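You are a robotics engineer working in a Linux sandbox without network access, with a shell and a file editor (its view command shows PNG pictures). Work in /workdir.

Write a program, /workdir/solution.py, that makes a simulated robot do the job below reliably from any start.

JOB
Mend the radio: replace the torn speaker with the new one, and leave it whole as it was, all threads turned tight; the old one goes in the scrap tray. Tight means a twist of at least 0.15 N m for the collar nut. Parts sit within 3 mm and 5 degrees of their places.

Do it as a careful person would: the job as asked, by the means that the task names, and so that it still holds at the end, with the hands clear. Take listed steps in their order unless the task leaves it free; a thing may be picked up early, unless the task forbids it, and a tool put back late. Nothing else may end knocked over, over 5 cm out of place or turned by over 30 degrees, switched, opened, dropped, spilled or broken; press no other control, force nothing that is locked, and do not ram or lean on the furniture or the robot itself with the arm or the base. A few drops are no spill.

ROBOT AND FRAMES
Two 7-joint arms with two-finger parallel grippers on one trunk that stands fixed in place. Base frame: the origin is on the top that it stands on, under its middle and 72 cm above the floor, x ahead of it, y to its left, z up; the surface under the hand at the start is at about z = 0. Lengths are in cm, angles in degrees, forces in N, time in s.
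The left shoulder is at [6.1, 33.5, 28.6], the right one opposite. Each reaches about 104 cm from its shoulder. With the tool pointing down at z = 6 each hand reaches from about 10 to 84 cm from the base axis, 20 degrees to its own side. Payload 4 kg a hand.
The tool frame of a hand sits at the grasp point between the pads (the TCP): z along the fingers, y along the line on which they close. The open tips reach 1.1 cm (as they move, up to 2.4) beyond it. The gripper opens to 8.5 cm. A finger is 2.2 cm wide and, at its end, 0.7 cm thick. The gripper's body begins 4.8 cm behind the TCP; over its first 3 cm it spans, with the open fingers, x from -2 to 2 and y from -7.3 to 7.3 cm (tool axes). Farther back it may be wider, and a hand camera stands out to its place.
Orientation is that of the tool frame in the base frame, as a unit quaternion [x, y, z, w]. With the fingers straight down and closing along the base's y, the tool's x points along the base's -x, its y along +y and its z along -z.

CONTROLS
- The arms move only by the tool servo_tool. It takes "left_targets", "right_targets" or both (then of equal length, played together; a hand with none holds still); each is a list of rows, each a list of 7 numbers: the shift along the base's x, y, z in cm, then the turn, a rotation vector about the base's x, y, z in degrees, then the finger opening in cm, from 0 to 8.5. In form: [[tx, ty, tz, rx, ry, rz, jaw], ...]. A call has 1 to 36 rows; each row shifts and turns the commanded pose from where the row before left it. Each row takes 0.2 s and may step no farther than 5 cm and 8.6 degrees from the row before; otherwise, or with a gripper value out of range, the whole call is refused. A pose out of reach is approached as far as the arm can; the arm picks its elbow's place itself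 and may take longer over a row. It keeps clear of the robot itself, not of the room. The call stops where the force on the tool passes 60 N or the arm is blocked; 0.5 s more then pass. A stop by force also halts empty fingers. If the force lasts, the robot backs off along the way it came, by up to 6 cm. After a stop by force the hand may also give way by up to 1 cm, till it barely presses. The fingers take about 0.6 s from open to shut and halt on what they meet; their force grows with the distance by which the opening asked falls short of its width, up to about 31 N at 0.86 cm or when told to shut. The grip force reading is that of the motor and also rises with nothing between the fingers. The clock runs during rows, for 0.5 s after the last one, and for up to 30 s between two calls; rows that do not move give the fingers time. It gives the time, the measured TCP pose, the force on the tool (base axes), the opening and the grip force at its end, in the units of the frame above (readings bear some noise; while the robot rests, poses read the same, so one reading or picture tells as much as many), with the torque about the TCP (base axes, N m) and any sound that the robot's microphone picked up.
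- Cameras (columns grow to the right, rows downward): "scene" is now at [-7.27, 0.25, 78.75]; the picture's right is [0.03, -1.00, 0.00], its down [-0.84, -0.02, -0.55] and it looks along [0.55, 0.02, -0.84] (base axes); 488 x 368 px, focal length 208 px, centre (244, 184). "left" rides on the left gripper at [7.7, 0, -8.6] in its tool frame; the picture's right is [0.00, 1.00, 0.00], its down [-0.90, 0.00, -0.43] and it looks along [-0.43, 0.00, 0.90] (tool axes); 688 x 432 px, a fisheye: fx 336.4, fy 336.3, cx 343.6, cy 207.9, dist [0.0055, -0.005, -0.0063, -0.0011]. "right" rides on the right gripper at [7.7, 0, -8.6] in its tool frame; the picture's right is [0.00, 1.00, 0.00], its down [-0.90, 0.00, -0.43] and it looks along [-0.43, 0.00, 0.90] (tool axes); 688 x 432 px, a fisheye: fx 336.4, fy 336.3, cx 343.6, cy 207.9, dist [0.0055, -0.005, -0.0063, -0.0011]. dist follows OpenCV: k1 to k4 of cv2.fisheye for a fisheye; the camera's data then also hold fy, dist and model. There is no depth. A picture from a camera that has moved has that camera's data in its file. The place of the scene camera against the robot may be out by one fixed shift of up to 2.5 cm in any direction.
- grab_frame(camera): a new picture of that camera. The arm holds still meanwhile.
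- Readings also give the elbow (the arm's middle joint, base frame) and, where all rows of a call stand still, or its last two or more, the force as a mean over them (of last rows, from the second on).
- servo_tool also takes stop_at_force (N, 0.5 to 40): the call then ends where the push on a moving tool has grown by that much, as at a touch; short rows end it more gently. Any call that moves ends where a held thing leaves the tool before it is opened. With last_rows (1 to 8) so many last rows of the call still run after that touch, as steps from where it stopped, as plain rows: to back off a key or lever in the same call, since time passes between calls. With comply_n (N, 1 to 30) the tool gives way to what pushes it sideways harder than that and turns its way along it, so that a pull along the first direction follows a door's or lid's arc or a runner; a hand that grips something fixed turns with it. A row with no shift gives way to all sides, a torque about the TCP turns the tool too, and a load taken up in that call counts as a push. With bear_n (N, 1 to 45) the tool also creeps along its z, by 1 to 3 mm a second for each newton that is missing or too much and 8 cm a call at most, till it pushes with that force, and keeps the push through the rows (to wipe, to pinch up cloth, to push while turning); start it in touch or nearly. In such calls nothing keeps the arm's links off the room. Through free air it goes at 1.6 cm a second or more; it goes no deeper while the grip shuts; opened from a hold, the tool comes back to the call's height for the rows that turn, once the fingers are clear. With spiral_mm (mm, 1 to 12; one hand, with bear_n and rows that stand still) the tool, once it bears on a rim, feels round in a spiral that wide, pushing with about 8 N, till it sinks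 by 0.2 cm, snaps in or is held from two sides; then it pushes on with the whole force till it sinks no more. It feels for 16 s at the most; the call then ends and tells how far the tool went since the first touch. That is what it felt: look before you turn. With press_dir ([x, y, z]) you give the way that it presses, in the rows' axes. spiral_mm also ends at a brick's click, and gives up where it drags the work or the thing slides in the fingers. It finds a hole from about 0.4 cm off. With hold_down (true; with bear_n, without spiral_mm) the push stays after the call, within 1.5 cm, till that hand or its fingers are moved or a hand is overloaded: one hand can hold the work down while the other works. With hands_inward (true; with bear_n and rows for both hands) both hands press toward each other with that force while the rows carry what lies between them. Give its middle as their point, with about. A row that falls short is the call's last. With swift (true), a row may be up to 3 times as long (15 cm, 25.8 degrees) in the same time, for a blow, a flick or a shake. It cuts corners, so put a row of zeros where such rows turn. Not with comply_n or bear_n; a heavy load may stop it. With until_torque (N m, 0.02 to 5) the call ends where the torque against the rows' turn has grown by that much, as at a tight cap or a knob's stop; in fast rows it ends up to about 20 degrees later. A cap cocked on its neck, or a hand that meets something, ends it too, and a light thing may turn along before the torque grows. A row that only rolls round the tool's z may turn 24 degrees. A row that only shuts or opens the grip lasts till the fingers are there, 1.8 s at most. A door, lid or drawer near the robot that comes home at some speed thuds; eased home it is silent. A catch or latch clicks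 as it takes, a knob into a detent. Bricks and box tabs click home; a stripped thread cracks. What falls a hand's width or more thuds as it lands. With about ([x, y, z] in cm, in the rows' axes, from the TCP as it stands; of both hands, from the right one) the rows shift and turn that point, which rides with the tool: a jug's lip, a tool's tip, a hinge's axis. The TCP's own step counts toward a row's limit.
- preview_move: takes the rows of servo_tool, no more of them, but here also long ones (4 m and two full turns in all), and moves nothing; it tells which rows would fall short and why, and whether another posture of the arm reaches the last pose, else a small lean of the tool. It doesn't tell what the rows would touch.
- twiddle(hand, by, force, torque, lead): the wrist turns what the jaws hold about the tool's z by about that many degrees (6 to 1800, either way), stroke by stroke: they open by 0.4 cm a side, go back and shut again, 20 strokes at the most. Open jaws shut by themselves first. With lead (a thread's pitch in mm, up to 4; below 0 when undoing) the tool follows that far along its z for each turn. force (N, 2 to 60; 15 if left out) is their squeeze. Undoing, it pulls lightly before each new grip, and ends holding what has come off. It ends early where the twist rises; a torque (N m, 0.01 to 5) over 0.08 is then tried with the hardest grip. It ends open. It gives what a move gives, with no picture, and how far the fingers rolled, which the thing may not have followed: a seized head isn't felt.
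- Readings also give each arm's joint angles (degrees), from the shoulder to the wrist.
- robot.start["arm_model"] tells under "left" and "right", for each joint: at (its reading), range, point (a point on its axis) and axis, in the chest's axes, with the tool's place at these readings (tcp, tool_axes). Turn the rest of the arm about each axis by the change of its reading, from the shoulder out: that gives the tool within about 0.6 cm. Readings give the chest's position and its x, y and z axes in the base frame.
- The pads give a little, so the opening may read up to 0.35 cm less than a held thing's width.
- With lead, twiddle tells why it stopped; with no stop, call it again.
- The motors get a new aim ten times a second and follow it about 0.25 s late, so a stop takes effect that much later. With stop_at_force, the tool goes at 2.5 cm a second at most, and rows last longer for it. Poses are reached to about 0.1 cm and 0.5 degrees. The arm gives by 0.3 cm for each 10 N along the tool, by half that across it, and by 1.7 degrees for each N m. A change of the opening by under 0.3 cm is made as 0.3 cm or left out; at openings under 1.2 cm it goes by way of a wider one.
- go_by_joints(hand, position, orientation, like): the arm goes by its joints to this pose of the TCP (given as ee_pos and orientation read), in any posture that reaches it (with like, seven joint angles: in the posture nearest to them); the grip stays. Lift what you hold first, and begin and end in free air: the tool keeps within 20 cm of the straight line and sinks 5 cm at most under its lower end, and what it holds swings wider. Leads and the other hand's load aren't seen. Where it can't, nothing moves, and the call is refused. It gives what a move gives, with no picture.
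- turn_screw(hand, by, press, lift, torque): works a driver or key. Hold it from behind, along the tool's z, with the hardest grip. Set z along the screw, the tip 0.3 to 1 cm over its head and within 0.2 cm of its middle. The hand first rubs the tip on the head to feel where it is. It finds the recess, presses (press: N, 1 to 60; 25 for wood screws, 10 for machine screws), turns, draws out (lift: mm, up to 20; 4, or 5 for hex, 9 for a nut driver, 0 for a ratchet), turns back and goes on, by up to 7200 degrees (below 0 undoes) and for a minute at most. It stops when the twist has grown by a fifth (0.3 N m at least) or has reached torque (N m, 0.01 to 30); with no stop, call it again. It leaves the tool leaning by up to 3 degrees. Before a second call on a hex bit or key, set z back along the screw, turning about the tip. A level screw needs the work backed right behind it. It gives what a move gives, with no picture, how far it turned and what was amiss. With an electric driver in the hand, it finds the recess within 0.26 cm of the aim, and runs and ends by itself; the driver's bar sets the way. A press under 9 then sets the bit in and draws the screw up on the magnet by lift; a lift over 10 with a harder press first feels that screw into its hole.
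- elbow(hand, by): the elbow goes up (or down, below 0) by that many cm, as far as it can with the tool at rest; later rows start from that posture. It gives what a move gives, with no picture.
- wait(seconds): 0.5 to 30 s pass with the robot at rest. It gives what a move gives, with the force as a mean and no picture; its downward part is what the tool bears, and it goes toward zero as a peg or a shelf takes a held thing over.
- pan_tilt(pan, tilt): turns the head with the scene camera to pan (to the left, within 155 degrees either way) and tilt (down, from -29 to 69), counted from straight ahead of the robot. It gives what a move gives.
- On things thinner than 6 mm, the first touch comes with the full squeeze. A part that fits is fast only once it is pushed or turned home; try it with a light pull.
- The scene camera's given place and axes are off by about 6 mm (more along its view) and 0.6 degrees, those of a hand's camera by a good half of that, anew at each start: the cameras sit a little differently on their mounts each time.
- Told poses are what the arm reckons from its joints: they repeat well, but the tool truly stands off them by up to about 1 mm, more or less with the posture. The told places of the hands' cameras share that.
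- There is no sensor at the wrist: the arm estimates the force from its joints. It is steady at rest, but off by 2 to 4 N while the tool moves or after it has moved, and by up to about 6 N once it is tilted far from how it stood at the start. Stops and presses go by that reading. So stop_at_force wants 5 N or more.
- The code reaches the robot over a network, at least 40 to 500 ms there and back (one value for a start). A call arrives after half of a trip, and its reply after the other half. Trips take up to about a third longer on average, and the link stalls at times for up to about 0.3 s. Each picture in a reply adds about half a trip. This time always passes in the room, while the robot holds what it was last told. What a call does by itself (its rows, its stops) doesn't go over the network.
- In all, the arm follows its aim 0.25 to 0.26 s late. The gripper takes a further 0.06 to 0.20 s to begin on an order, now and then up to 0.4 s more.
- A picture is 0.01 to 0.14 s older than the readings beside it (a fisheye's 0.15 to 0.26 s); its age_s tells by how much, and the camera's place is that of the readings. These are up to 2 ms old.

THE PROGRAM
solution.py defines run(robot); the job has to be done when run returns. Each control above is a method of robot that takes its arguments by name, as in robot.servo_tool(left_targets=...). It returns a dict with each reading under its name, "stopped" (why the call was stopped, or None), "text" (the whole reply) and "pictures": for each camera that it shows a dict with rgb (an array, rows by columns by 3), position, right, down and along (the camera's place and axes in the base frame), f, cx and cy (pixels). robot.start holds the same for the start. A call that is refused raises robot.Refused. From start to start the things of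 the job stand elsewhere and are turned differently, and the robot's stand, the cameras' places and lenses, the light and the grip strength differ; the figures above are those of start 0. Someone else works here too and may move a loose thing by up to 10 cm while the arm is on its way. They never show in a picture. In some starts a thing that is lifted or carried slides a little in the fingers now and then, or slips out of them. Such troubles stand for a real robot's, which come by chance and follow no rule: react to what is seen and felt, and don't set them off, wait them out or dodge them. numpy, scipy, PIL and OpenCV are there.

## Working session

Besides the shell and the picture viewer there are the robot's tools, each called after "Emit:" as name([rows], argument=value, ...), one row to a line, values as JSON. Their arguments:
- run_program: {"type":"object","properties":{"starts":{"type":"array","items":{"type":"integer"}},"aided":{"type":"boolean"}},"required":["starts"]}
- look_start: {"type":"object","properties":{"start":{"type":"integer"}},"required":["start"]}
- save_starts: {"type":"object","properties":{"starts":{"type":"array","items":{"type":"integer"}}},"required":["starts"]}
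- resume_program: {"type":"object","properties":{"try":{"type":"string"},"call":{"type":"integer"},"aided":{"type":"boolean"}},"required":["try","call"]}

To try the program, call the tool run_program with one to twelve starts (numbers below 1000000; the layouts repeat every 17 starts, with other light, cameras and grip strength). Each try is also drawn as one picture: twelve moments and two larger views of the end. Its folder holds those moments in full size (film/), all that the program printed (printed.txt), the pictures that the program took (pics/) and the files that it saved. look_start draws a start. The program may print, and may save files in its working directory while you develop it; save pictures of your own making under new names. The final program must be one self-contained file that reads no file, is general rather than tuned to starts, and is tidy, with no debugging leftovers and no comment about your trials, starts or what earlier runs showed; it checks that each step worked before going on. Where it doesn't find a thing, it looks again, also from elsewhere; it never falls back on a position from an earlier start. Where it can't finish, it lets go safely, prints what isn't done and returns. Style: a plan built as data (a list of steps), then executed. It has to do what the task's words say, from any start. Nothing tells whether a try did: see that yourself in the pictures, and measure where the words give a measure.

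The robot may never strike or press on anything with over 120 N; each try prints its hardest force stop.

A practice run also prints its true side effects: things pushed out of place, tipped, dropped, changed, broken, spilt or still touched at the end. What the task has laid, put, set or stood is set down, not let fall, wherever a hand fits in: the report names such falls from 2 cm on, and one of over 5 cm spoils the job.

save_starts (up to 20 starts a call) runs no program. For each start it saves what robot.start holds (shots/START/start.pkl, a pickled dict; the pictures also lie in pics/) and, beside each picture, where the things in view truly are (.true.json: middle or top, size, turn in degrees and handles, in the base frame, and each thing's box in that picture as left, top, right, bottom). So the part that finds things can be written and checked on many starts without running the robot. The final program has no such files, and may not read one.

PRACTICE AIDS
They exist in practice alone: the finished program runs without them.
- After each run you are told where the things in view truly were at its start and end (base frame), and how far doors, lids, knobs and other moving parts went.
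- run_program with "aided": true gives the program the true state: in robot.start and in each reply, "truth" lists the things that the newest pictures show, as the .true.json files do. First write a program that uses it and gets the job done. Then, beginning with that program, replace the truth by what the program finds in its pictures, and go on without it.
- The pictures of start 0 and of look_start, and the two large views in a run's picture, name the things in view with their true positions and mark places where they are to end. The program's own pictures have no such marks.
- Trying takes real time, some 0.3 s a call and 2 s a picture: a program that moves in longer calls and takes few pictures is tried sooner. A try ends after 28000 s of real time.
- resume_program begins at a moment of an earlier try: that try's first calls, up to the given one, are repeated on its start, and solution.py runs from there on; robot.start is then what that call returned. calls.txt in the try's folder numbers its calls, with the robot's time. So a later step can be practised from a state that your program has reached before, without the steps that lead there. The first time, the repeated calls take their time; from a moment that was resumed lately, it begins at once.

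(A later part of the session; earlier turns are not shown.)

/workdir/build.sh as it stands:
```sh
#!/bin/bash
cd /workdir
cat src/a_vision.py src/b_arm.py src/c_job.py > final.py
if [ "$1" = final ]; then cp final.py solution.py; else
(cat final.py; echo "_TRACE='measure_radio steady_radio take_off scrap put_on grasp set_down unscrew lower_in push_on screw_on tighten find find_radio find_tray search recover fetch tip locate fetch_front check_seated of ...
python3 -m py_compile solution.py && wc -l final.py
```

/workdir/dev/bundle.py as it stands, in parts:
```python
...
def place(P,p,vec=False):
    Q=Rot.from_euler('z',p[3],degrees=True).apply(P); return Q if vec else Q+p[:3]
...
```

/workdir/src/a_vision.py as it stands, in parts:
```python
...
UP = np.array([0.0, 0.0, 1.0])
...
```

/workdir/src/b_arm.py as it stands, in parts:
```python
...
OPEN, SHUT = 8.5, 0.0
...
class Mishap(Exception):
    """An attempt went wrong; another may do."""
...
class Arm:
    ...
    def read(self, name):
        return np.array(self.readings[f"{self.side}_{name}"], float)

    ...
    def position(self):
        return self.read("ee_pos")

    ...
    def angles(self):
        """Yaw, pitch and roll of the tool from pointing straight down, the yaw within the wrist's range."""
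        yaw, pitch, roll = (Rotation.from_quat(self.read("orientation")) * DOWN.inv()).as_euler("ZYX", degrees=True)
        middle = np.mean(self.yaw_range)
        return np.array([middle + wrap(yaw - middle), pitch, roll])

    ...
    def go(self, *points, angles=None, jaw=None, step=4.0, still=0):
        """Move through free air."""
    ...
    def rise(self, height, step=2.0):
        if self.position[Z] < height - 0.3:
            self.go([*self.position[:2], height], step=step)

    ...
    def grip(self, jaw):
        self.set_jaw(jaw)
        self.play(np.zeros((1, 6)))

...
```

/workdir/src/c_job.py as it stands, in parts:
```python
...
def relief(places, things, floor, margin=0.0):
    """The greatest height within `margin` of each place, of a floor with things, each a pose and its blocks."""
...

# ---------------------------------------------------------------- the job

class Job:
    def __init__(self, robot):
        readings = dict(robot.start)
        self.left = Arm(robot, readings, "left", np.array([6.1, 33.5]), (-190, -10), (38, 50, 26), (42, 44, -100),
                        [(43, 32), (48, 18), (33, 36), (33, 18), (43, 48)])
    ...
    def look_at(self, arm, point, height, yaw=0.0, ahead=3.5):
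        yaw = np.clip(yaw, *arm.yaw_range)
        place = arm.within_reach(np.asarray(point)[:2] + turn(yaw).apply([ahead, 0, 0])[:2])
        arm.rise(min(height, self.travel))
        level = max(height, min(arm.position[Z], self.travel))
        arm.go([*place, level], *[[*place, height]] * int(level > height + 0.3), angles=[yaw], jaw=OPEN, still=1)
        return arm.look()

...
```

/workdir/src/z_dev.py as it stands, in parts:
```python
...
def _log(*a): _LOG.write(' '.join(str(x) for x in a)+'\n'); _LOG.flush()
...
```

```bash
        self.calibrate(self.use("left"), [((3, 7), 11, -15), ((0, -3), 11, -95), ((-3, 3), 9.5, -180)])

    def calibrate(self, arm, stations):
        views = [self.look_at(arm, point_of(self.radio, [*spot, 0]), self.radio[Z] + height, self.radio[YAW] + yaw, 0)
                 for spot, height, yaw in stations]
        result = calibrate(views, self.radio)
        if result is None:
            raise Mishap("the pictures of the radio disagree")
        arm.mount, self.radio = result

    def look_for(self, part):
        part.pose = self.search(self.use(part.side), part.name, lambda view, spot: self.sight(view, part, spot, 22))

    def look_for_tray(self):
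        self.empty_tray = self.find_tray(self.use("right"))

    # ------------------------------------------------------------ steadying the radio

    def steady_radio(self, wanted):
        """Press on the grille with the left fingertips, leaning away from the right hand, or stop doing so."""
        if self.holding and not wanted:
            self.holding = False
            self.retire(self.left)
        if wanted and not self.holding:
            arm = self.use("left")
            self.find_radio(arm)
            angles = [self.radio[YAW] - 90, -40]
            tip = point_of(self.radio, [0, 4, 0]) + fingertip(SHUT) * turn(*angles).apply(UP)
            arm.go([*tip[:2], self.travel], tip + 1.4 * UP, angles=angles, jaw=SHUT)
            arm.play(np.zeros((3, 6)), bear_n=28, press_dir=[0, 0, -1], hold_down=True)
            if arm.read("ft_force")[Z] < 15 or abs(arm.position[Z] - tip[Z] - 0.7) > 0.5:
                self.retire(arm)
                raise Mishap("the left hand doesn't bear on the radio")
            self.holding = True

    # ------------------------------------------------------------ grasping, carrying, setting down

    def grasp(self, arm, part, point, angles, width, opening=None, tolerance=0.3):
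        """Bring the open fingers down round a part, with care, and shut them on it."""
        hover = point + 2.4 * turn(*angles).apply(UP)
        arm.rise(self.travel)
        arm.go([*hover[:2], max(self.travel, hover[Z] + 1)], angles=angles, jaw=opening or width + 1.2)
        blocked = arm.feel(hover + 0.5 * UP, force=12, step=0.5)
        if not blocked:
            arm.align(hover, angles)
            blocked = arm.feel(point, force=9, step=0.5) and np.linalg.norm(arm.position - point) > 0.35
        if blocked:
            raise Mishap(f"the fingers ran into something at the {part.name}")
        arm.go(point, angles=angles)
        arm.grip(SHUT)
        if abs(arm.gap - width) > tolerance or arm.gap < 0.5:
            raise Mishap(f"the fingers missed the {part.name}")

    def carry(self, arm, spot, yaw):
        """Carry the load to above a spot, just high enough to clear what is in its way."""
        part = arm.load
        way = np.linspace(arm.position, [*spot[:2], arm.position[Z]], 2 + int(apart(arm.position, spot) / 1.5))
        ground = part.ground(way - turn(yaw).apply(part.grip), yaw, self.things(without=part), self.mat + 1.5, 2.5)
        way[:, Z] = ground + 0.9 + arm.hang
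        arm.rise(way[0, Z], step=1.0)
        arm.go(*way[1:], angles=[yaw], step=3.0, still=1)

    def set_down(self, arm, spot, floor, yaw):
        """Carry the load to a spot, lower it until it stands, and let go."""
        part = arm.load
        point = np.r_[spot[:2] + turn(yaw).apply(part.grip)[:2], floor + arm.hang]
        self.carry(arm, point, yaw)
        arm.feel(point - 1.6 * UP)
        if arm.position[Z] > point[Z] + 1.0 and not part.fallen:
            self.bumps.append((np.r_[spot[:2], arm.position[Z] - arm.hang, 0], np.array([(0, 0, 0, 0, 1.5, 0)])))
            raise Mishap(f"the spot for the {part.name} is taken")
        part.pose = np.r_[spot[:2], floor + part.height, yaw, 0, 0]
        arm.grip(max(arm.gap + 1.0, arm.ajar))
        arm.rise(self.travel)

    def free_spot(self, part, wish):
        """The spot on the mat nearest to the wish that has room for the part and the fingers."""
        spots = grid([*wish[:2], self.mat], 9, 1.0)
        taken = part.ground(spots, self.radio[YAW], self.things(without=part), self.mat, 1.8) > self.mat
        return spots[np.argmin(apart(spots, wish) + 100 * taken)]

    def park(self, arm):
        part = arm.load
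        spot = self.free_spot(part, point_of(self.radio, part.parking))
        self.set_down(arm, spot, self.mat, self.hand_yaw(part, self.radio))

    def take(self, arm, part):
        """Get a part into the fingers, from its seat or from the mat."""
        if part.seated:
            self.find_radio(arm)
        else:
            self.find(arm, part)
        pose = self.pose_of(part)
        if part.seated and part.fixing == "thread":
            self.unscrew(arm, part)
        else:
            self.grasp(arm, part, point_of(pose, part.grip), [self.hand_yaw(part, pose)], part.width)
        from_seat = part.seated
        arm.hold(part, part.height + part.grip[Z])
        if from_seat:
            arm.go(arm.position + 1.2 * UP, step=0.3)

    # ------------------------------------------------------------ taking the radio apart

    def take_off(self, part):
        if part.seated:
            self.steady_radio(part.fixing is not None)
        arm = self.use(part.side)
        self.take(arm, part)
        self.park(arm)
        self.find(arm, part)

    def scrap(self, part):
        self.steady_radio(False)
        arm = self.use(part.side)
        if self.tray_is_filled(arm) and not part.seated:
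            return
        self.take(arm, part)
        self.set_down(arm, self.tray, self.mat + TRAY_FLOOR, self.hand_yaw(part, self.tray))
        if not self.tray_is_filled(arm):
            raise Mishap(f"the {part.name} isn't in the tray")

    def is_fast(self, arm):
        """Whether what the fingers hold stays down under a light pull."""
        start = arm.position
        arm.play([[0, 0, 0.2, 0, 0, 0]] * 2)
        fast = arm.position[Z] - start[Z] < 0.24
        arm.play([[0, 0, -0.4, 0, 0, 0]])
        return fast

    def regrip(self, arm, part, point, yaw):
        """Let go of a nut that is on its shaft, turn the hand to a new yaw and grip again."""
        arm.set_jaw(part.width + 1.0)
        part.seated = True
        count = int(np.ceil(abs(yaw - arm.angles[0]) / 24)) or 1
        arm.play([np.zeros(6), *[[0, 0, 0, 0, 0, (yaw - arm.angles[0]) / count]] * count])
        arm.go(point, angles=[yaw])
        arm.grip(SHUT)
        if abs(arm.gap - part.width) > 0.3:
            raise Mishap(f"the fingers missed the {part.name}")

    def unscrew(self, arm, part):
        point, yaw = point_of(self.seat_of(part), part.grip), self.radio[YAW] - 165
        self.grasp(arm, part, point, [yaw], part.width)
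        for turned in range(STROKE, THREAD_TURN + 5 * STROKE, STROKE):
            arm.roll(STROKE, rise=THREAD_PITCH * STROKE / 360)
            if turned > THREAD_TURN and not self.is_fast(arm):
                return
            self.regrip(arm, part, point + UP * THREAD_PITCH * min(turned, THREAD_TURN) / 360, yaw)
        raise Mishap(f"the {part.name} doesn't come off")

    # ------------------------------------------------------------ putting it together

    def put_on(self, part):
        self.steady_radio(part.fixing is not None)
        arm = self.use(part.side)
        self.find_radio(arm)
        self.take(arm, part)
        seat = self.seat_of(part)
        point, yaw = point_of(seat, part.grip), self.hand_yaw(part, seat)
        self.carry(arm, point, yaw)
        if part.fixing == "thread":
            self.screw_on(arm, part, point, yaw)
        else:
            shift, twist = self.offset_in_hand(arm, part)
            (self.push_on if part.fixing else self.lower_in)(arm, part, point - shift, yaw - twist)
        part.seated = True
        arm.grip(max(arm.gap, part.width + 1.2))
        self.check_seated(arm, part)

    def offset_in_hand(self, arm, part):
        """How far the part is shifted and turned from where the fingers should hold it."""
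        look = part.looks[0]
        expected = np.r_[arm.position - turn(*arm.angles).apply(part.grip), arm.angles]
        pose, share = fit(arm.look(), look, expected, [X, Y] + [YAW] * look.angular)
        if share < 0.1 or apart(pose, expected) > 0.3:
            raise Mishap(f"the {part.name} has slid in the fingers")
        return point_of(pose, part.grip) - arm.position, (pose - expected)[YAW]

    def lower_in(self, arm, part, point, yaw):
        """Lower a part that lies loose in its seat."""
        arm.align(point + UP * (1.4 if part.body else 3.6), [yaw])
        arm.feel(point - 0.7 * UP, step=0.25)
        if arm.position[Z] > point[Z] + 0.22:
            arm.play(np.zeros((2, 6)), bear_n=8, spiral_mm=3)
        if not -0.4 < arm.position[Z] - point[Z] < 0.22:
            raise Mishap(f"the {part.name} doesn't come to rest in its seat")

    def push_on(self, arm, part, point, yaw):
        """Push a knob on its shaft until it snaps home."""
        arm.align(point + 1.8 * UP, [yaw])
        arm.feel(point - 0.3 * UP, force=10)
        for _ in range(3):
            on_rim = {"spiral_mm": 2} if arm.position[Z] > point[Z] + 0.7 else {}
            if "snap" not in str(arm.readings.get("heard")):
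                arm.play(np.zeros((6, 6)), bear_n=20, **on_rim)
        if "snap" not in str(arm.readings.get("heard")):
            raise Mishap(f"the {part.name} doesn't go home")

    def screw_on(self, arm, part, point, yaw):
        """Set a nut on its thread, run it down and tighten it."""
        start = point + UP * THREAD_PITCH * THREAD_TURN / 360
        arm.align(start + 2.6 * UP, [yaw])
        arm.feel(start - 0.3 * UP)
        if arm.position[Z] > start[Z] + 1.2:
            arm.play(np.zeros((2, 6)), bear_n=8, spiral_mm=4)
            arm.feel(start - 0.3 * UP)
        if arm.position[Z] > start[Z] + 1.2:
            raise Mishap(f"the {part.name} doesn't go over its shaft")
        yaw = self.radio[YAW] + 75
        for _ in range(4):
            self.regrip(arm, part, start, yaw)
            arm.roll(-STROKE, bear_n=6)
            if self.is_fast(arm):
                break
        else:
            arm.hold(part, part.height + part.grip[Z])
            raise Mishap(f"the {part.name} doesn't catch its thread")
        for turned in range(STROKE, THREAD_TURN, STROKE):
            self.regrip(arm, part, start - UP * THREAD_PITCH * turned / 360, yaw)
            stroke = min(STROKE, THREAD_TURN - 60 - turned)
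            arm.roll(-stroke, rise=-THREAD_PITCH * stroke / 360)
        self.regrip(arm, part, point, yaw)
        self.tighten(arm, part)

    def tighten(self, arm, part):
        """Turn a nut until its twist has twice risen to a torque well above the 0.15 N m that count as tight."""
        stops = 0
        for torque in (0.27, 0.27, 0.24, 0.2, 0.2):
            stopped = arm.call("twiddle", hand=arm.side, by=240, force=20, torque=torque, lead=10 * THREAD_PITCH)
            stops += "rose to the torque" in str(stopped)
            if stops == 2:
                return
        if not stops:
            raise Mishap(f"the {part.name} doesn't get tight")

    def check_seated(self, arm, part):
        view, seat = self.find_radio(arm), self.seat_of(part)
        pose = best([fit(view, look, seat, [X, Y]) for look in part.looks], 0.0)

    def clear_hands(self):
        self.steady_radio(False)
        for arm in (self.left, self.right):
            self.retire(arm)

    # ------------------------------------------------------------ after a mishap

    def free_hands(self):
        """Put down what a hand still holds, and open a hand that is shut for nothing."""
        for arm in (self.right, self.left):
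            if arm.load:
                self.park(arm)
            elif arm.jaw == SHUT and not (arm is self.left and self.holding):
                arm.grip(arm.ajar)

    def recover(self, part):
        """Find a fallen part, however it lies, and stand it upright on the mat."""
        self.steady_radio(False)
        arm = self.use(part.side)
        if part is self.front:
            self.fetch_front(arm)
        elif part is self.parts["torn speaker"] and self.tray_is_filled(arm):
            part.pose = self.tray
        else:
            self.stand_up(arm, part)
        part.fallen, self.tried_yaws = False, []

    def fetch_front(self, arm):
        """Take the front by its dial, with the hand tilted as the front lies, and park it."""
        front, plate = self.front, self.radio[Z]
        rests = [(self.mat + front.height, 0, 0), (plate, 0, 0)]
        rests += [(z, side * pitch, side * roll) for side in (-1, 1) for z, pitch, roll in (
            (plate + 1.2, 0, 13), (plate + 1.2, 22, 0), (plate - 1.8, 0, 18), (plate - 1.8, 30, 0), (plate - 1, 55, 0))]

        def sighting(view, spot):
            return best([found for z, pitch, roll in rests for found in detect(
                view, FRONT, np.r_[spot, z, self.radio[YAW], pitch, roll], 14, range(-60, 61, 10), range(6), 2)], 0.45)

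        pose = self.search(arm, front.name, sighting, [front.pose])
        front.pose = best([fit(self.look_at(arm, pose, plate + 13, pose[YAW]), FRONT, pose, range(6), rough=True)], 0.4)
        if front.pose is None:
            front.pose = pose
        yaw, pitch, roll = front.pose[3:]
        self.grasp(arm, front, point_of(front.pose, front.grip), [yaw, np.clip(pitch, -32, 62), roll], front.width)
        level = front.height + front.grip[Z]
        arm.hold(front, level)
        arm.go([*arm.position[:2], plate + SHAFT_TOP + 2 + level], step=0.5)
        arm.go(arm.position + UP, angles=[yaw])
        self.park(arm)

    def stand_up(self, arm, part):
        """Move a round part to the arm's bench and tip it there until it is upright."""
        for _ in range(7):
            part.pose = self.search(arm, part.name, lambda view, spot: self.locate(arm, part, view, spot), [part.pose])
            lean, toward = lean_of(part.pose)
            askew = abs(wrap(toward - arm.bench[2], 180)) if 5 < lean < 175 else 0
            if apart(part.pose, arm.bench) > 6 or askew > 14:
                self.fetch(arm, part)
            elif lean > 5:
                self.tip(arm, part)
            else:
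                return
        raise Mishap(f"the {part.name} doesn't stand up")

    def locate(self, arm, part, view, spot):
        """The pose of a fallen part that the view shows, after a closer look from four sides."""
        things = self.things(without=part)
        places = grid([*spot, 0], 22, 0.4)
        places[:, Z] = relief(places, things, self.mat) + part.height / 2
        others = [(other.pose, other.blocks) for other in self.parts.values() if other is not part and not other.seated]
        places = places[relief(places, [*others, (self.tray, TRAY_BLOCKS)], 0) == 0]
        for place in patches(view, part.body, places):
            stations = place + [(-9, 0, 0), (-1.5, -12, 0), (-1.5, 0, 0), (-1.5, 12, 0)]
            heights = np.minimum(relief(stations + [4, 0, 0], things, self.mat + 2, 12) + 5, self.travel)
            views = [self.look_at(arm, station, height, ahead=7.7) for station, height in zip(stations, heights)]
            pose = fit_body(views, part.body, place, self.mat if apart(place, arm.bench) < 8 else None)
            if pose is not None and not self.is_other_part(part, pose):
                return pose
        return None

    def fetch(self, arm, part):
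        """Move a fallen part as it lies to the bench, turned so that the hand can tip it there."""
        points, (_, toward), bench_yaw = point_of(part.pose, part.body.points), lean_of(part.pose), arm.bench[2]
        yaws = bench_yaw + wrap(toward - bench_yaw + np.arange(0, 180, 15), 180)
        grips = grips_from_above(points, yaws, self.things(without=part), min(self.mat, points[:, Z].min()))
        grip = max(grips, default=None, key=lambda grip: grip[0] - 0.3 * sum(
            abs(wrap(grip[2] - tried, 180)) < 20 for tried in self.tried_yaws))
        if grip is None:
            raise GiveUp(f"the {part.name} lies where the fingers don't fit")
        _, point, yaw, width, opening = grip
        self.tried_yaws.append(yaw)
        self.grasp(arm, part, point, [yaw], width, opening, tolerance=2.0)
        arm.hold(part, point[Z] - points[:, Z].min())
        arm.go(arm.position + 1.2 * UP, step=0.3)
        self.set_down(arm, self.free_spot(part, arm.bench), self.mat, bench_yaw + wrap(yaw - toward, 180))

    def tip(self, arm, part):
        """Turn a part on the bench toward upright, by a good quarter turn at most, about the line of the grip."""
        lean, toward = lean_of(part.pose)
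        yaw = arm.bench[2] + (wrap(toward - arm.bench[2], 180) if lean < 175 else 0)
        by = -lean if lean < 175 and abs(wrap(toward - yaw)) < 90 else min(lean, 94)
        first = abs(by) / 6 - by / 2
        start, end = turn(yaw, first), turn(yaw, first + by)
        points, new_up = point_of(part.pose, part.body.points), (start * end.inv()).apply(UP)
        tip = point_of(part.pose, part.body.waist) - 0.8 * start.apply(UP)
        for up, pitch, gap in ((UP, first, 0.12), (new_up, first + by, 0.05)):
            tip += up * max(0, (points @ up).min() + HALF_FINGER * abs(np.sin(np.radians(pitch))) + gap - tip @ up)
        point = tip + fingertip(part.width) * start.apply(UP)
        self.grasp(arm, part, point, [yaw, first], part.width, tolerance=0.4)
        arm.hold(part, point @ new_up - (points @ new_up).min())
        place = np.r_[point[:2] + (end.apply(UP) - start.apply(UP))[:2] * np.linalg.norm(point - tip), self.mat + arm.hang]
        arm.rise(point[Z] + 3, step=1.0)
        arm.go(place + 3 * UP, angles=[yaw, first + by])
        arm.go(place + UP, angles=[yaw, first + by], step=1.0)
        arm.feel(place - 0.6 * UP, step=0.2)
        arm.grip(arm.ajar)
        arm.rise(self.mat + 9)

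    # ------------------------------------------------------------ working through the plan

    def perform(self, action, *names):
        """Do one step of the plan; after a mishap, put things right and try again."""
        for _ in range(ATTEMPTS):
            try:
                self.free_hands()
                for part in self.parts.values():
                    if part.fallen:
                        self.recover(part)
                return getattr(self, action)(*(self.parts[name] for name in names))
            except Mishap as mishap:
                print(f"{describe(action, *names)}: {mishap}")
        raise GiveUp("too many mishaps in one step")

    def let_go(self):
        """Leave things as safe as can be, whatever goes wrong on the way."""
        for action in (self.free_hands, self.free_hands, self.clear_hands):
            try:
                action()
            except Mishap as mishap:
                print(f"letting go: {mishap}")


ATTEMPTS = 8
PLAN = [
    ("get_ready",),
    ("measure_radio",),
    ("look_for", "new speaker"),
    ("look_for_tray",),
    ("take_off", "near knob"),
    ("take_off", "far knob"),
    ("take_off", "near nut"),
    ("take_off", "far nut"),
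    ("take_off", "front"),
    ("take_off", "ring"),
    ("scrap", "torn speaker"),
    ("put_on", "new speaker"),
    ("put_on", "ring"),
    ("put_on", "front"),
    ("put_on", "near nut"),
    ("put_on", "far nut"),
    ("put_on", "near knob"),
    ("put_on", "far knob"),
    ("clear_hands",),
]


def describe(action, *names):
    return " ".join([action.replace("_", " "), *names])


def run(robot):
    job = Job(robot)
    for number, step in enumerate(PLAN):
        try:
            job.perform(*step)
        except GiveUp as reason:
            job.let_go()
            print(f"Stopped: {reason}. Not done: {'; '.join(describe(*step) for step in PLAN[number:])}.")
            return
    print("The radio is mended.")
EOF
python3 - <<'EOF'
p='/workdir/src/z_dev.py'; s=open(p).read()
a=s.index('def _dump'); b=s.index("_ST=open")
s=s[:a]+'''def _dump(job):
    L=lambda v: None if v is None else np.round(v,3).tolist()
    return _json.dumps(dict(radio=L(job.radio),tray=L(job.tray),holding=job.holding,mounts=[L(job.left.mount),L(job.right.mount)],jaws=[job.left.jaw,job.right.jaw],ajar=[job.left.ajar,job.right.ajar],parts={n:(L(p.pose),p.seated,p.fallen) for n,p in job.parts.items()}))
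def _restore(job,d):
    A=lambda v: None if v is None else np.array(v,float)
    job.radio,job.tray,job.holding=A(d['radio']),A(d['tray']),d['holding']
    job.left.mount,job.right.mount=map(A,d['mounts']); job.left.jaw,job.right.jaw=d['jaws']; job.left.ajar,job.right.ajar=d['ajar']
    for n,(v,s,f) in d['parts'].items(): p=job.parts[n]; p.pose,p.seated,p.fallen=A(v),s,f
'''+s[b:]
s=s.replace("{'|'.join(a)}","{'|'.join(x.name for x in a if isinstance(x,Part))}")
s=s.replace("for _n in {p[0] for p in PLAN}: _step(_n)","for _n in {p[0] for p in PLAN}|{'recover','locate','fetch','tip'}: _step(_n)")
s=s.replace("for _n in ('fit','detect','calibrate')","for _n in ('fit','detect','calibrate','fit_body','patches')")
s=s.replace("r[:2] if isinstance(r,list) else r","(sorted(r,key=lambda x:-x[1])[:2] if name=='detect' else r)")
open(p,'w').write(s)
EOF
sed -i "s/_TRACE='[^']*'/_TRACE='measure_radio steady_radio take_off scrap put_on grasp set_down unscrew lower_in push_on screw_on tighten find find_radio find_tray search recover fetch tip locate fetch_front check_seated offset_in_hand park'/" build.sh; ./build.sh; python3 -m pyflakes final.py 2>&1 | head; awk 'length>120' final.py | wc -l
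```

```text
1124 final.py
python3.13: No module named pyflakes
5
```

```bash
cd /workdir && python3 - <<'EOF'
p='src/c_job.py'; s=open(p).read()
s=s.replace('''            stations = place + [(-9, 0, 0), (-1.5, -12, 0), (-1.5, 0, 0), (-1.5, 12, 0)]
            heights = np.minimum(relief(stations + [4, 0, 0], things, self.mat + 2, 12) + 5, self.travel)
            views = [self.look_at(arm, station, height, ahead=7.7) for station, height in zip(stations, heights)]
''','''            views = [self.look_at(arm, place[:2] + offset, self.travel, ahead=0) for offset in STANDPOINTS]
''')
s=s.replace('''        arm.rise(min(height, self.travel))
        level = max(height, min(arm.position[Z], self.travel))
        arm.go([*place, level], *[[*place, height]] * int(level > height + 0.3), angles=[yaw], jaw=OPEN, still=1)
''','''        arm.rise(self.travel)
        arm.go([*place, height], angles=[yaw], jaw=OPEN, still=1)
''')
s=s.replace('''# ---------------------------------------------------------------- the job

''','''# ---------------------------------------------------------------- the job

STANDPOINTS = [(6, -16), (-2, 0), (6, 2), (6, 16)]


''')
s=s.replace('''        if blocked:
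            raise Mishap''','''        if blocked:
            part.fallen = not part.seated
            raise Mishap''')
s=s.replace('''        arm.grip(arm.ajar)
        arm.rise(self.mat + 9)''','''        arm.grip(arm.ajar)''')
open(p,'w').write(s)
EOF
cat > dev/x5.py <<'EOF'

# ---- practice: let parts go at random during carries
_P=float(__import__('os').environ.get('X',0)) or 0.75
_rng=None; _done=set()
_carry=Job.carry
def _drop(self,arm,spot,yaw):
    part=arm.load; key=(part.name,_S['step'])
    if key in _done or part.fallen or _rng.random()>_P or not _WANT(part): _done.add(key); return _carry(self,arm,spot,yaw)
    _done.add(key)
    f=_rng.random(); mid=arm.position+(np.r_[spot[:2],0]-arm.position)*[f,f,0]
    _carry(self,arm,mid,arm.angles[0])
    tilt=_rng.choice([0,1,1])*(part.body is not None)
    if tilt:
        try: arm.go(arm.position+1.2*UP,angles=[arm.angles[0],_rng.uniform(-30,35),_rng.uniform(-30,30)])
        except Mishap: pass
    a=arm.ajar; arm.grip(part.width+2.0); arm.ajar=a
    _log('DROP',part.name,_S['step'],round(f,2),tilt,arm.position)
    arm.rise(arm.position[Z]+1.5)
    part.fallen,part.pose=True,np.r_[arm.position,arm.angles]
    raise Mishap('dropped')
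Job.carry=_drop
_WANT=lambda part: True
_perform=Job.perform
def _perf(self,*a):
    _S['step']=a[0]; return _perform(self,*a)
Job.perform=_perf
_print0=_print
def _print(*a):
    if 'dropped' not in str(a): _print0(*a)
_run2=run
def run(robot):
    global _rng
    _rng=np.random.default_rng(int(robot.start['pictures']['scene']['rgb'].sum()))
    _run2(robot)
EOF
./build.sh dev dev/x5.py
```

```text
1124 final.py
```

Emit:
run_program(starts=[20,21,22], aided=true)

```text
start 20: the program ran to its end; ended at 502 s after 306 calls; force stops 0; side effects: none; picture: runs/023_start20/film.png
truly, at the start (base frame, cm): new speaker middle [43.8, 33.5, 2.7], turned 16.0 degrees; radio front middle [42.0, 17.0, 6.5], turned -90.0 degrees; collar nut middle [39.4, 11.4, 6.8], turned -90.0 degrees; radio knob middle [39.4, 11.4, 8.6], turned -90.0 degrees; collar nut middle [44.6, 11.4, 6.8], turned -90.0 degrees; radio knob middle [44.6, 11.4, 8.6], turned -90.0 degrees; scrap tray top [46.5, -13.0, 1.6], turned -90.0 degrees; scrap tray middle [46.5, -13.0, 2.6], turned -90.0 degrees; radio case middle [42.4, 17.0, 5.1], turned -90.0 degrees; teal work mat middle [38.0, 17.0, 0.6], turned -90.0 degrees; glue tube middle [63.0, 45.0, 4.2], turned -90.0 degrees; radio leaflet middle [67.5, 17.0, 13.3], turned -90.0 degrees; paste jar middle [63.0, 54.0, 3.6], turned -90.0 degrees; flux bottle middle [73.5, 42.7, 4.7], turned -90.0 degrees; supplies mat middle [68.0, 49.5, 0.6], turned -90.0 degrees; solder tube middle [73.5, 49.5, 4.7], turned -90.0 degrees
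truly, at the end (base frame, cm): new speaker middle [43.8, 33.5, 2.7], turned 16.0 degrees; radio front middle [42.0, 17.0, 6.5], turned -90.0 degrees; collar nut middle [39.4, 11.4, 6.8], turned -90.0 degrees; radio knob middle [29.8, 10.1, 2.2], turned -42.0 degrees; collar nut middle [44.6, 11.4, 6.8], turned -90.0 degrees; radio knob middle [44.6, 11.4, 8.6], turned -90.0 degrees; scrap tray top [19.7, -6.5, 1.4], turned -131.0 degrees; scrap tray middle [19.6, -6.5, 2.4], turned -131.0 degrees; blue cloth middle [27.3, 66.9, 2.1], its own corners [[34.6, 75.7, 0.1], [23.8, 73.7, 0.1], [21.6, 57.8, 0.1], [39.1, 67.4, 1.5]], 22% lying open; glue tube middle [63.0, 45.0, 4.2], turned -90.0 degrees; paste jar middle [63.0, 54.0, 3.6], turned -90.0 degrees; radio case middle [42.4, 17.0, 5.1], turned -90.0 degrees; supplies mat middle [68.0, 49.5, 0.6], turned -90.0 degrees; teal work mat middle [38.0, 17.0, 0.6], turned -90.0 degrees; contact spray can middle [73.5, 56.3, 6.2], turned -90.0 degrees; solder tube middle [73.5, 49.5, 4.7], turned -90.0 degrees
[94@164] take off near knob: the fingers ran into something at the near knob
[119@202] take off near knob: the fingers ran into something at the near knob
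[198@330] take off near knob: the fingers ran into something at the near knob
[219@365] take off near knob: the fingers ran into something at the near knob
[254@419] take off near knob: the fingers missed the near knob
[278@454] take off near knob: the right arm didn't get there (out of reach)
[299@488] take off near knob: the right arm didn't get there (out of reach)
[306@502] Stopped: too many mishaps in one step. Not done: take off near knob; take off far knob; take off near nut; take off far nut; take off front; take off ring; scrap torn speaker; put on new speaker; put on ring; put on front; put on near nut; put on far nut; put on near knob; put on far knob; clear hands.

start 21: the program ran to its end; ended at 382 s after 252 calls; force stops 5, the hardest at 77 N; side effects: rd case was pushed out of place; picture: runs/023_start21/film.png
truly, at the start (base frame, cm): new speaker middle [50.1, 34.4, 2.7], turned -136.0 degrees; radio front middle [42.0, 17.0, 6.5], turned -90.0 degrees; collar nut middle [39.4, 11.4, 6.8], turned -90.0 degrees; radio knob middle [39.4, 11.4, 8.6], turned -90.0 degrees; collar nut middle [44.6, 11.4, 6.8], turned -90.0 degrees; radio knob middle [44.6, 11.4, 8.6], turned -90.0 degrees; scrap tray top [46.5, -13.0, 1.6], turned -90.0 degrees; glue tube middle [63.0, 45.0, 4.2], turned -90.0 degrees; paste jar middle [63.0, 54.0, 3.6], turned -90.0 degrees; scrap tray middle [46.5, -13.0, 2.6], turned -90.0 degrees; supplies mat middle [68.0, 49.5, 0.6], turned -90.0 degrees; radio case middle [42.4, 17.0, 5.1], turned -90.0 degrees; solder tube middle [73.5, 49.5, 4.7], turned -90.0 degrees; flux bottle middle [73.5, 42.7, 4.7], turned -90.0 degrees; contact spray can middle [73.5, 56.3, 6.2], turned -90.0 degrees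; teal work mat middle [38.0, 17.0, 0.6], turned -90.0 degrees
truly, at the end (base frame, cm): new speaker middle [50.1, 34.4, 2.6], turned -136.0 degrees; radio front middle [36.3, -10.7, 7.5], turned 69.0 degrees; collar nut middle [40.8, -6.4, 7.1], turned 69.0 degrees; radio knob middle [36.7, -20.5, 2.1], turned -79.0 degrees; collar nut middle [36.0, -4.5, 7.1], turned 69.0 degrees; radio knob middle [36.0, -4.3, 8.9], turned 69.0 degrees; scrap tray top [17.4, -14.1, 1.2], turned -159.0 degrees; radio case middle [36.0, -10.7, 6.1], turned 69.0 degrees; scrap tray middle [17.3, -14.1, 2.2], turned -159.0 degrees; blue cloth middle [27.3, 66.9, 2.1], its own corners [[34.6, 75.7, 0.1], [23.8, 73.7, 0.1], [21.6, 57.8, 0.1], [39.1, 67.4, 1.5]], 22% lying open; glue tube middle [63.0, 45.0, 4.2], turned -90.0 degrees; paste jar middle [63.0, 54.0, 3.6], turned -90.0 degrees; supplies mat middle [68.0, 49.5, 0.6], turned -90.0 degrees; teal work mat middle [38.0, 17.0, 0.6], turned -90.0 degrees; contact spray can middle [73.5, 56.3, 6.2], turned -90.0 degrees; solder tube middle [73.5, 49.5, 4.7], turned -90.0 degrees
[125@194] take off near knob: the fingers ran into something at the near knob
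[190@292] take off near knob: the fingers ran into something at the near knob
[207@316] take off near knob: the fingers ran into something at the near knob
[222@338] take off near knob: the fingers ran into something at the near knob
[245@374] take off near knob: the right arm didn't get there (stopped in row 2 (right hand): the force on the tool passed its limit at 77 N (the readings are from after the stop); the commanded pose is now the measured one)
[246@375] take off near knob: the right arm didn't get there (stopped in row 3 (right hand): the force on the tool passed its limit at 68 N (the readings are from after the stop); the commanded pose is now the measured one)
[247@376] take off near knob: the right arm didn't get there (stopped in row 3 (right hand): the force on the tool passed its limit at 70 N (the readings are from after the stop); the commanded pose is now the measured one)
[248@377] letting go: the right arm didn't get there (stopped in row 3 (right hand): the force on the tool passed its limit at 68 N (the readings are from after the stop); the commanded pose is now the measured one)
[249@378] letting go: the right arm didn't get there (stopped in row 3 (right hand): the force on the tool passed its limit at 68 N (the readings are from after the stop); the commanded pose is now the measured one)
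[252@382] Stopped: too many mishaps in one step. Not done: take off near knob; take off far knob; take off near nut; take off far nut; take off front; take off ring; scrap torn speaker; put on new speaker; put on ring; put on front; put on near nut; put on far nut; put on near knob; put on far knob; clear hands.

start 22: the program ran to its end; ended at 256 s after 184 calls; force stops 0; side effects: none; picture: runs/023_start22/film.png
truly, at the start (base frame, cm): new speaker middle [53.0, 17.0, 2.7], turned -57.0 degrees; radio front middle [42.0, 17.0, 6.5], turned -90.0 degrees; collar nut middle [39.4, 11.4, 6.8], turned -90.0 degrees; radio knob middle [39.4, 11.4, 8.6], turned -90.0 degrees; collar nut middle [44.6, 11.4, 6.8], turned -90.0 degrees; radio knob middle [44.6, 11.4, 8.6], turned -90.0 degrees; scrap tray top [46.5, -13.0, 1.6], turned -90.0 degrees; glue tube middle [63.0, 45.0, 4.2], turned -90.0 degrees; paste jar middle [63.0, 54.0, 3.6], turned -90.0 degrees; flux bottle middle [73.5, 42.7, 4.7], turned -90.0 degrees; solder tube middle [73.5, 49.5, 4.7], turned -90.0 degrees; supplies mat middle [68.0, 49.5, 0.6], turned -90.0 degrees; contact spray can middle [73.5, 56.3, 6.2], turned -90.0 degrees; radio leaflet middle [67.5, 17.0, 13.3], turned -90.0 degrees; scrap tray middle [46.5, -13.0, 2.6], turned -90.0 degrees; radio case middle [42.4, 17.0, 5.1], turned -90.0 degrees
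truly, at the end (base frame, cm): new speaker middle [53.0, 17.0, 2.7], turned -57.0 degrees; radio front middle [42.0, 16.9, 6.5], turned -90.0 degrees; collar nut middle [39.4, 11.3, 6.8], turned -90.0 degrees; radio knob middle [30.6, 10.0, 2.2], turned -90.0 degrees; collar nut middle [44.6, 11.3, 6.8], turned -90.0 degrees; radio knob middle [31.1, -9.6, 2.2], turned 159.0 degrees; scrap tray top [46.5, -13.0, 1.6], turned -90.0 degrees; scrap tray middle [46.5, -13.0, 2.6], turned -90.0 degrees; blue cloth middle [27.3, 66.9, 2.1], its own corners [[34.6, 75.7, 0.1], [23.8, 73.7, 0.1], [21.6, 57.8, 0.1], [39.1, 67.4, 1.5]], 22% lying open; glue tube middle [63.0, 45.0, 4.2], turned -90.0 degrees; paste jar middle [63.0, 54.0, 3.6], turned -90.0 degrees; radio case middle [42.4, 16.9, 5.1], turned -90.0 degrees; supplies mat middle [68.0, 49.5, 0.6], turned -90.0 degrees; teal work mat middle [38.0, 17.0, 0.6], turned -90.0 degrees; contact spray can middle [73.5, 56.3, 6.2], turned -90.0 degrees; solder tube middle [73.5, 49.5, 4.7], turned -90.0 degrees
[146@212] take off far knob: the right arm didn't get there (out of reach)
[151@221] take off far knob: the right arm didn't get there (out of reach)
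[157@228] take off far knob: the right arm didn't get there (out of reach)
[163@234] take off far knob: the right arm didn't get there (out of reach)
[169@240] take off far knob: the right arm didn't get there (out of reach)
[175@246] take off far knob: the right arm didn't get there (out of reach)
[181@252] take off far knob: the right arm didn't get there (out of reach)
[184@256] Stopped: too many mishaps in one step. Not done: take off far knob; take off near nut; take off far nut; take off front; take off ring; scrap torn speaker; put on new speaker; put on ring; put on front; put on near nut; put on far nut; put on near knob; put on far knob; clear hands.
```

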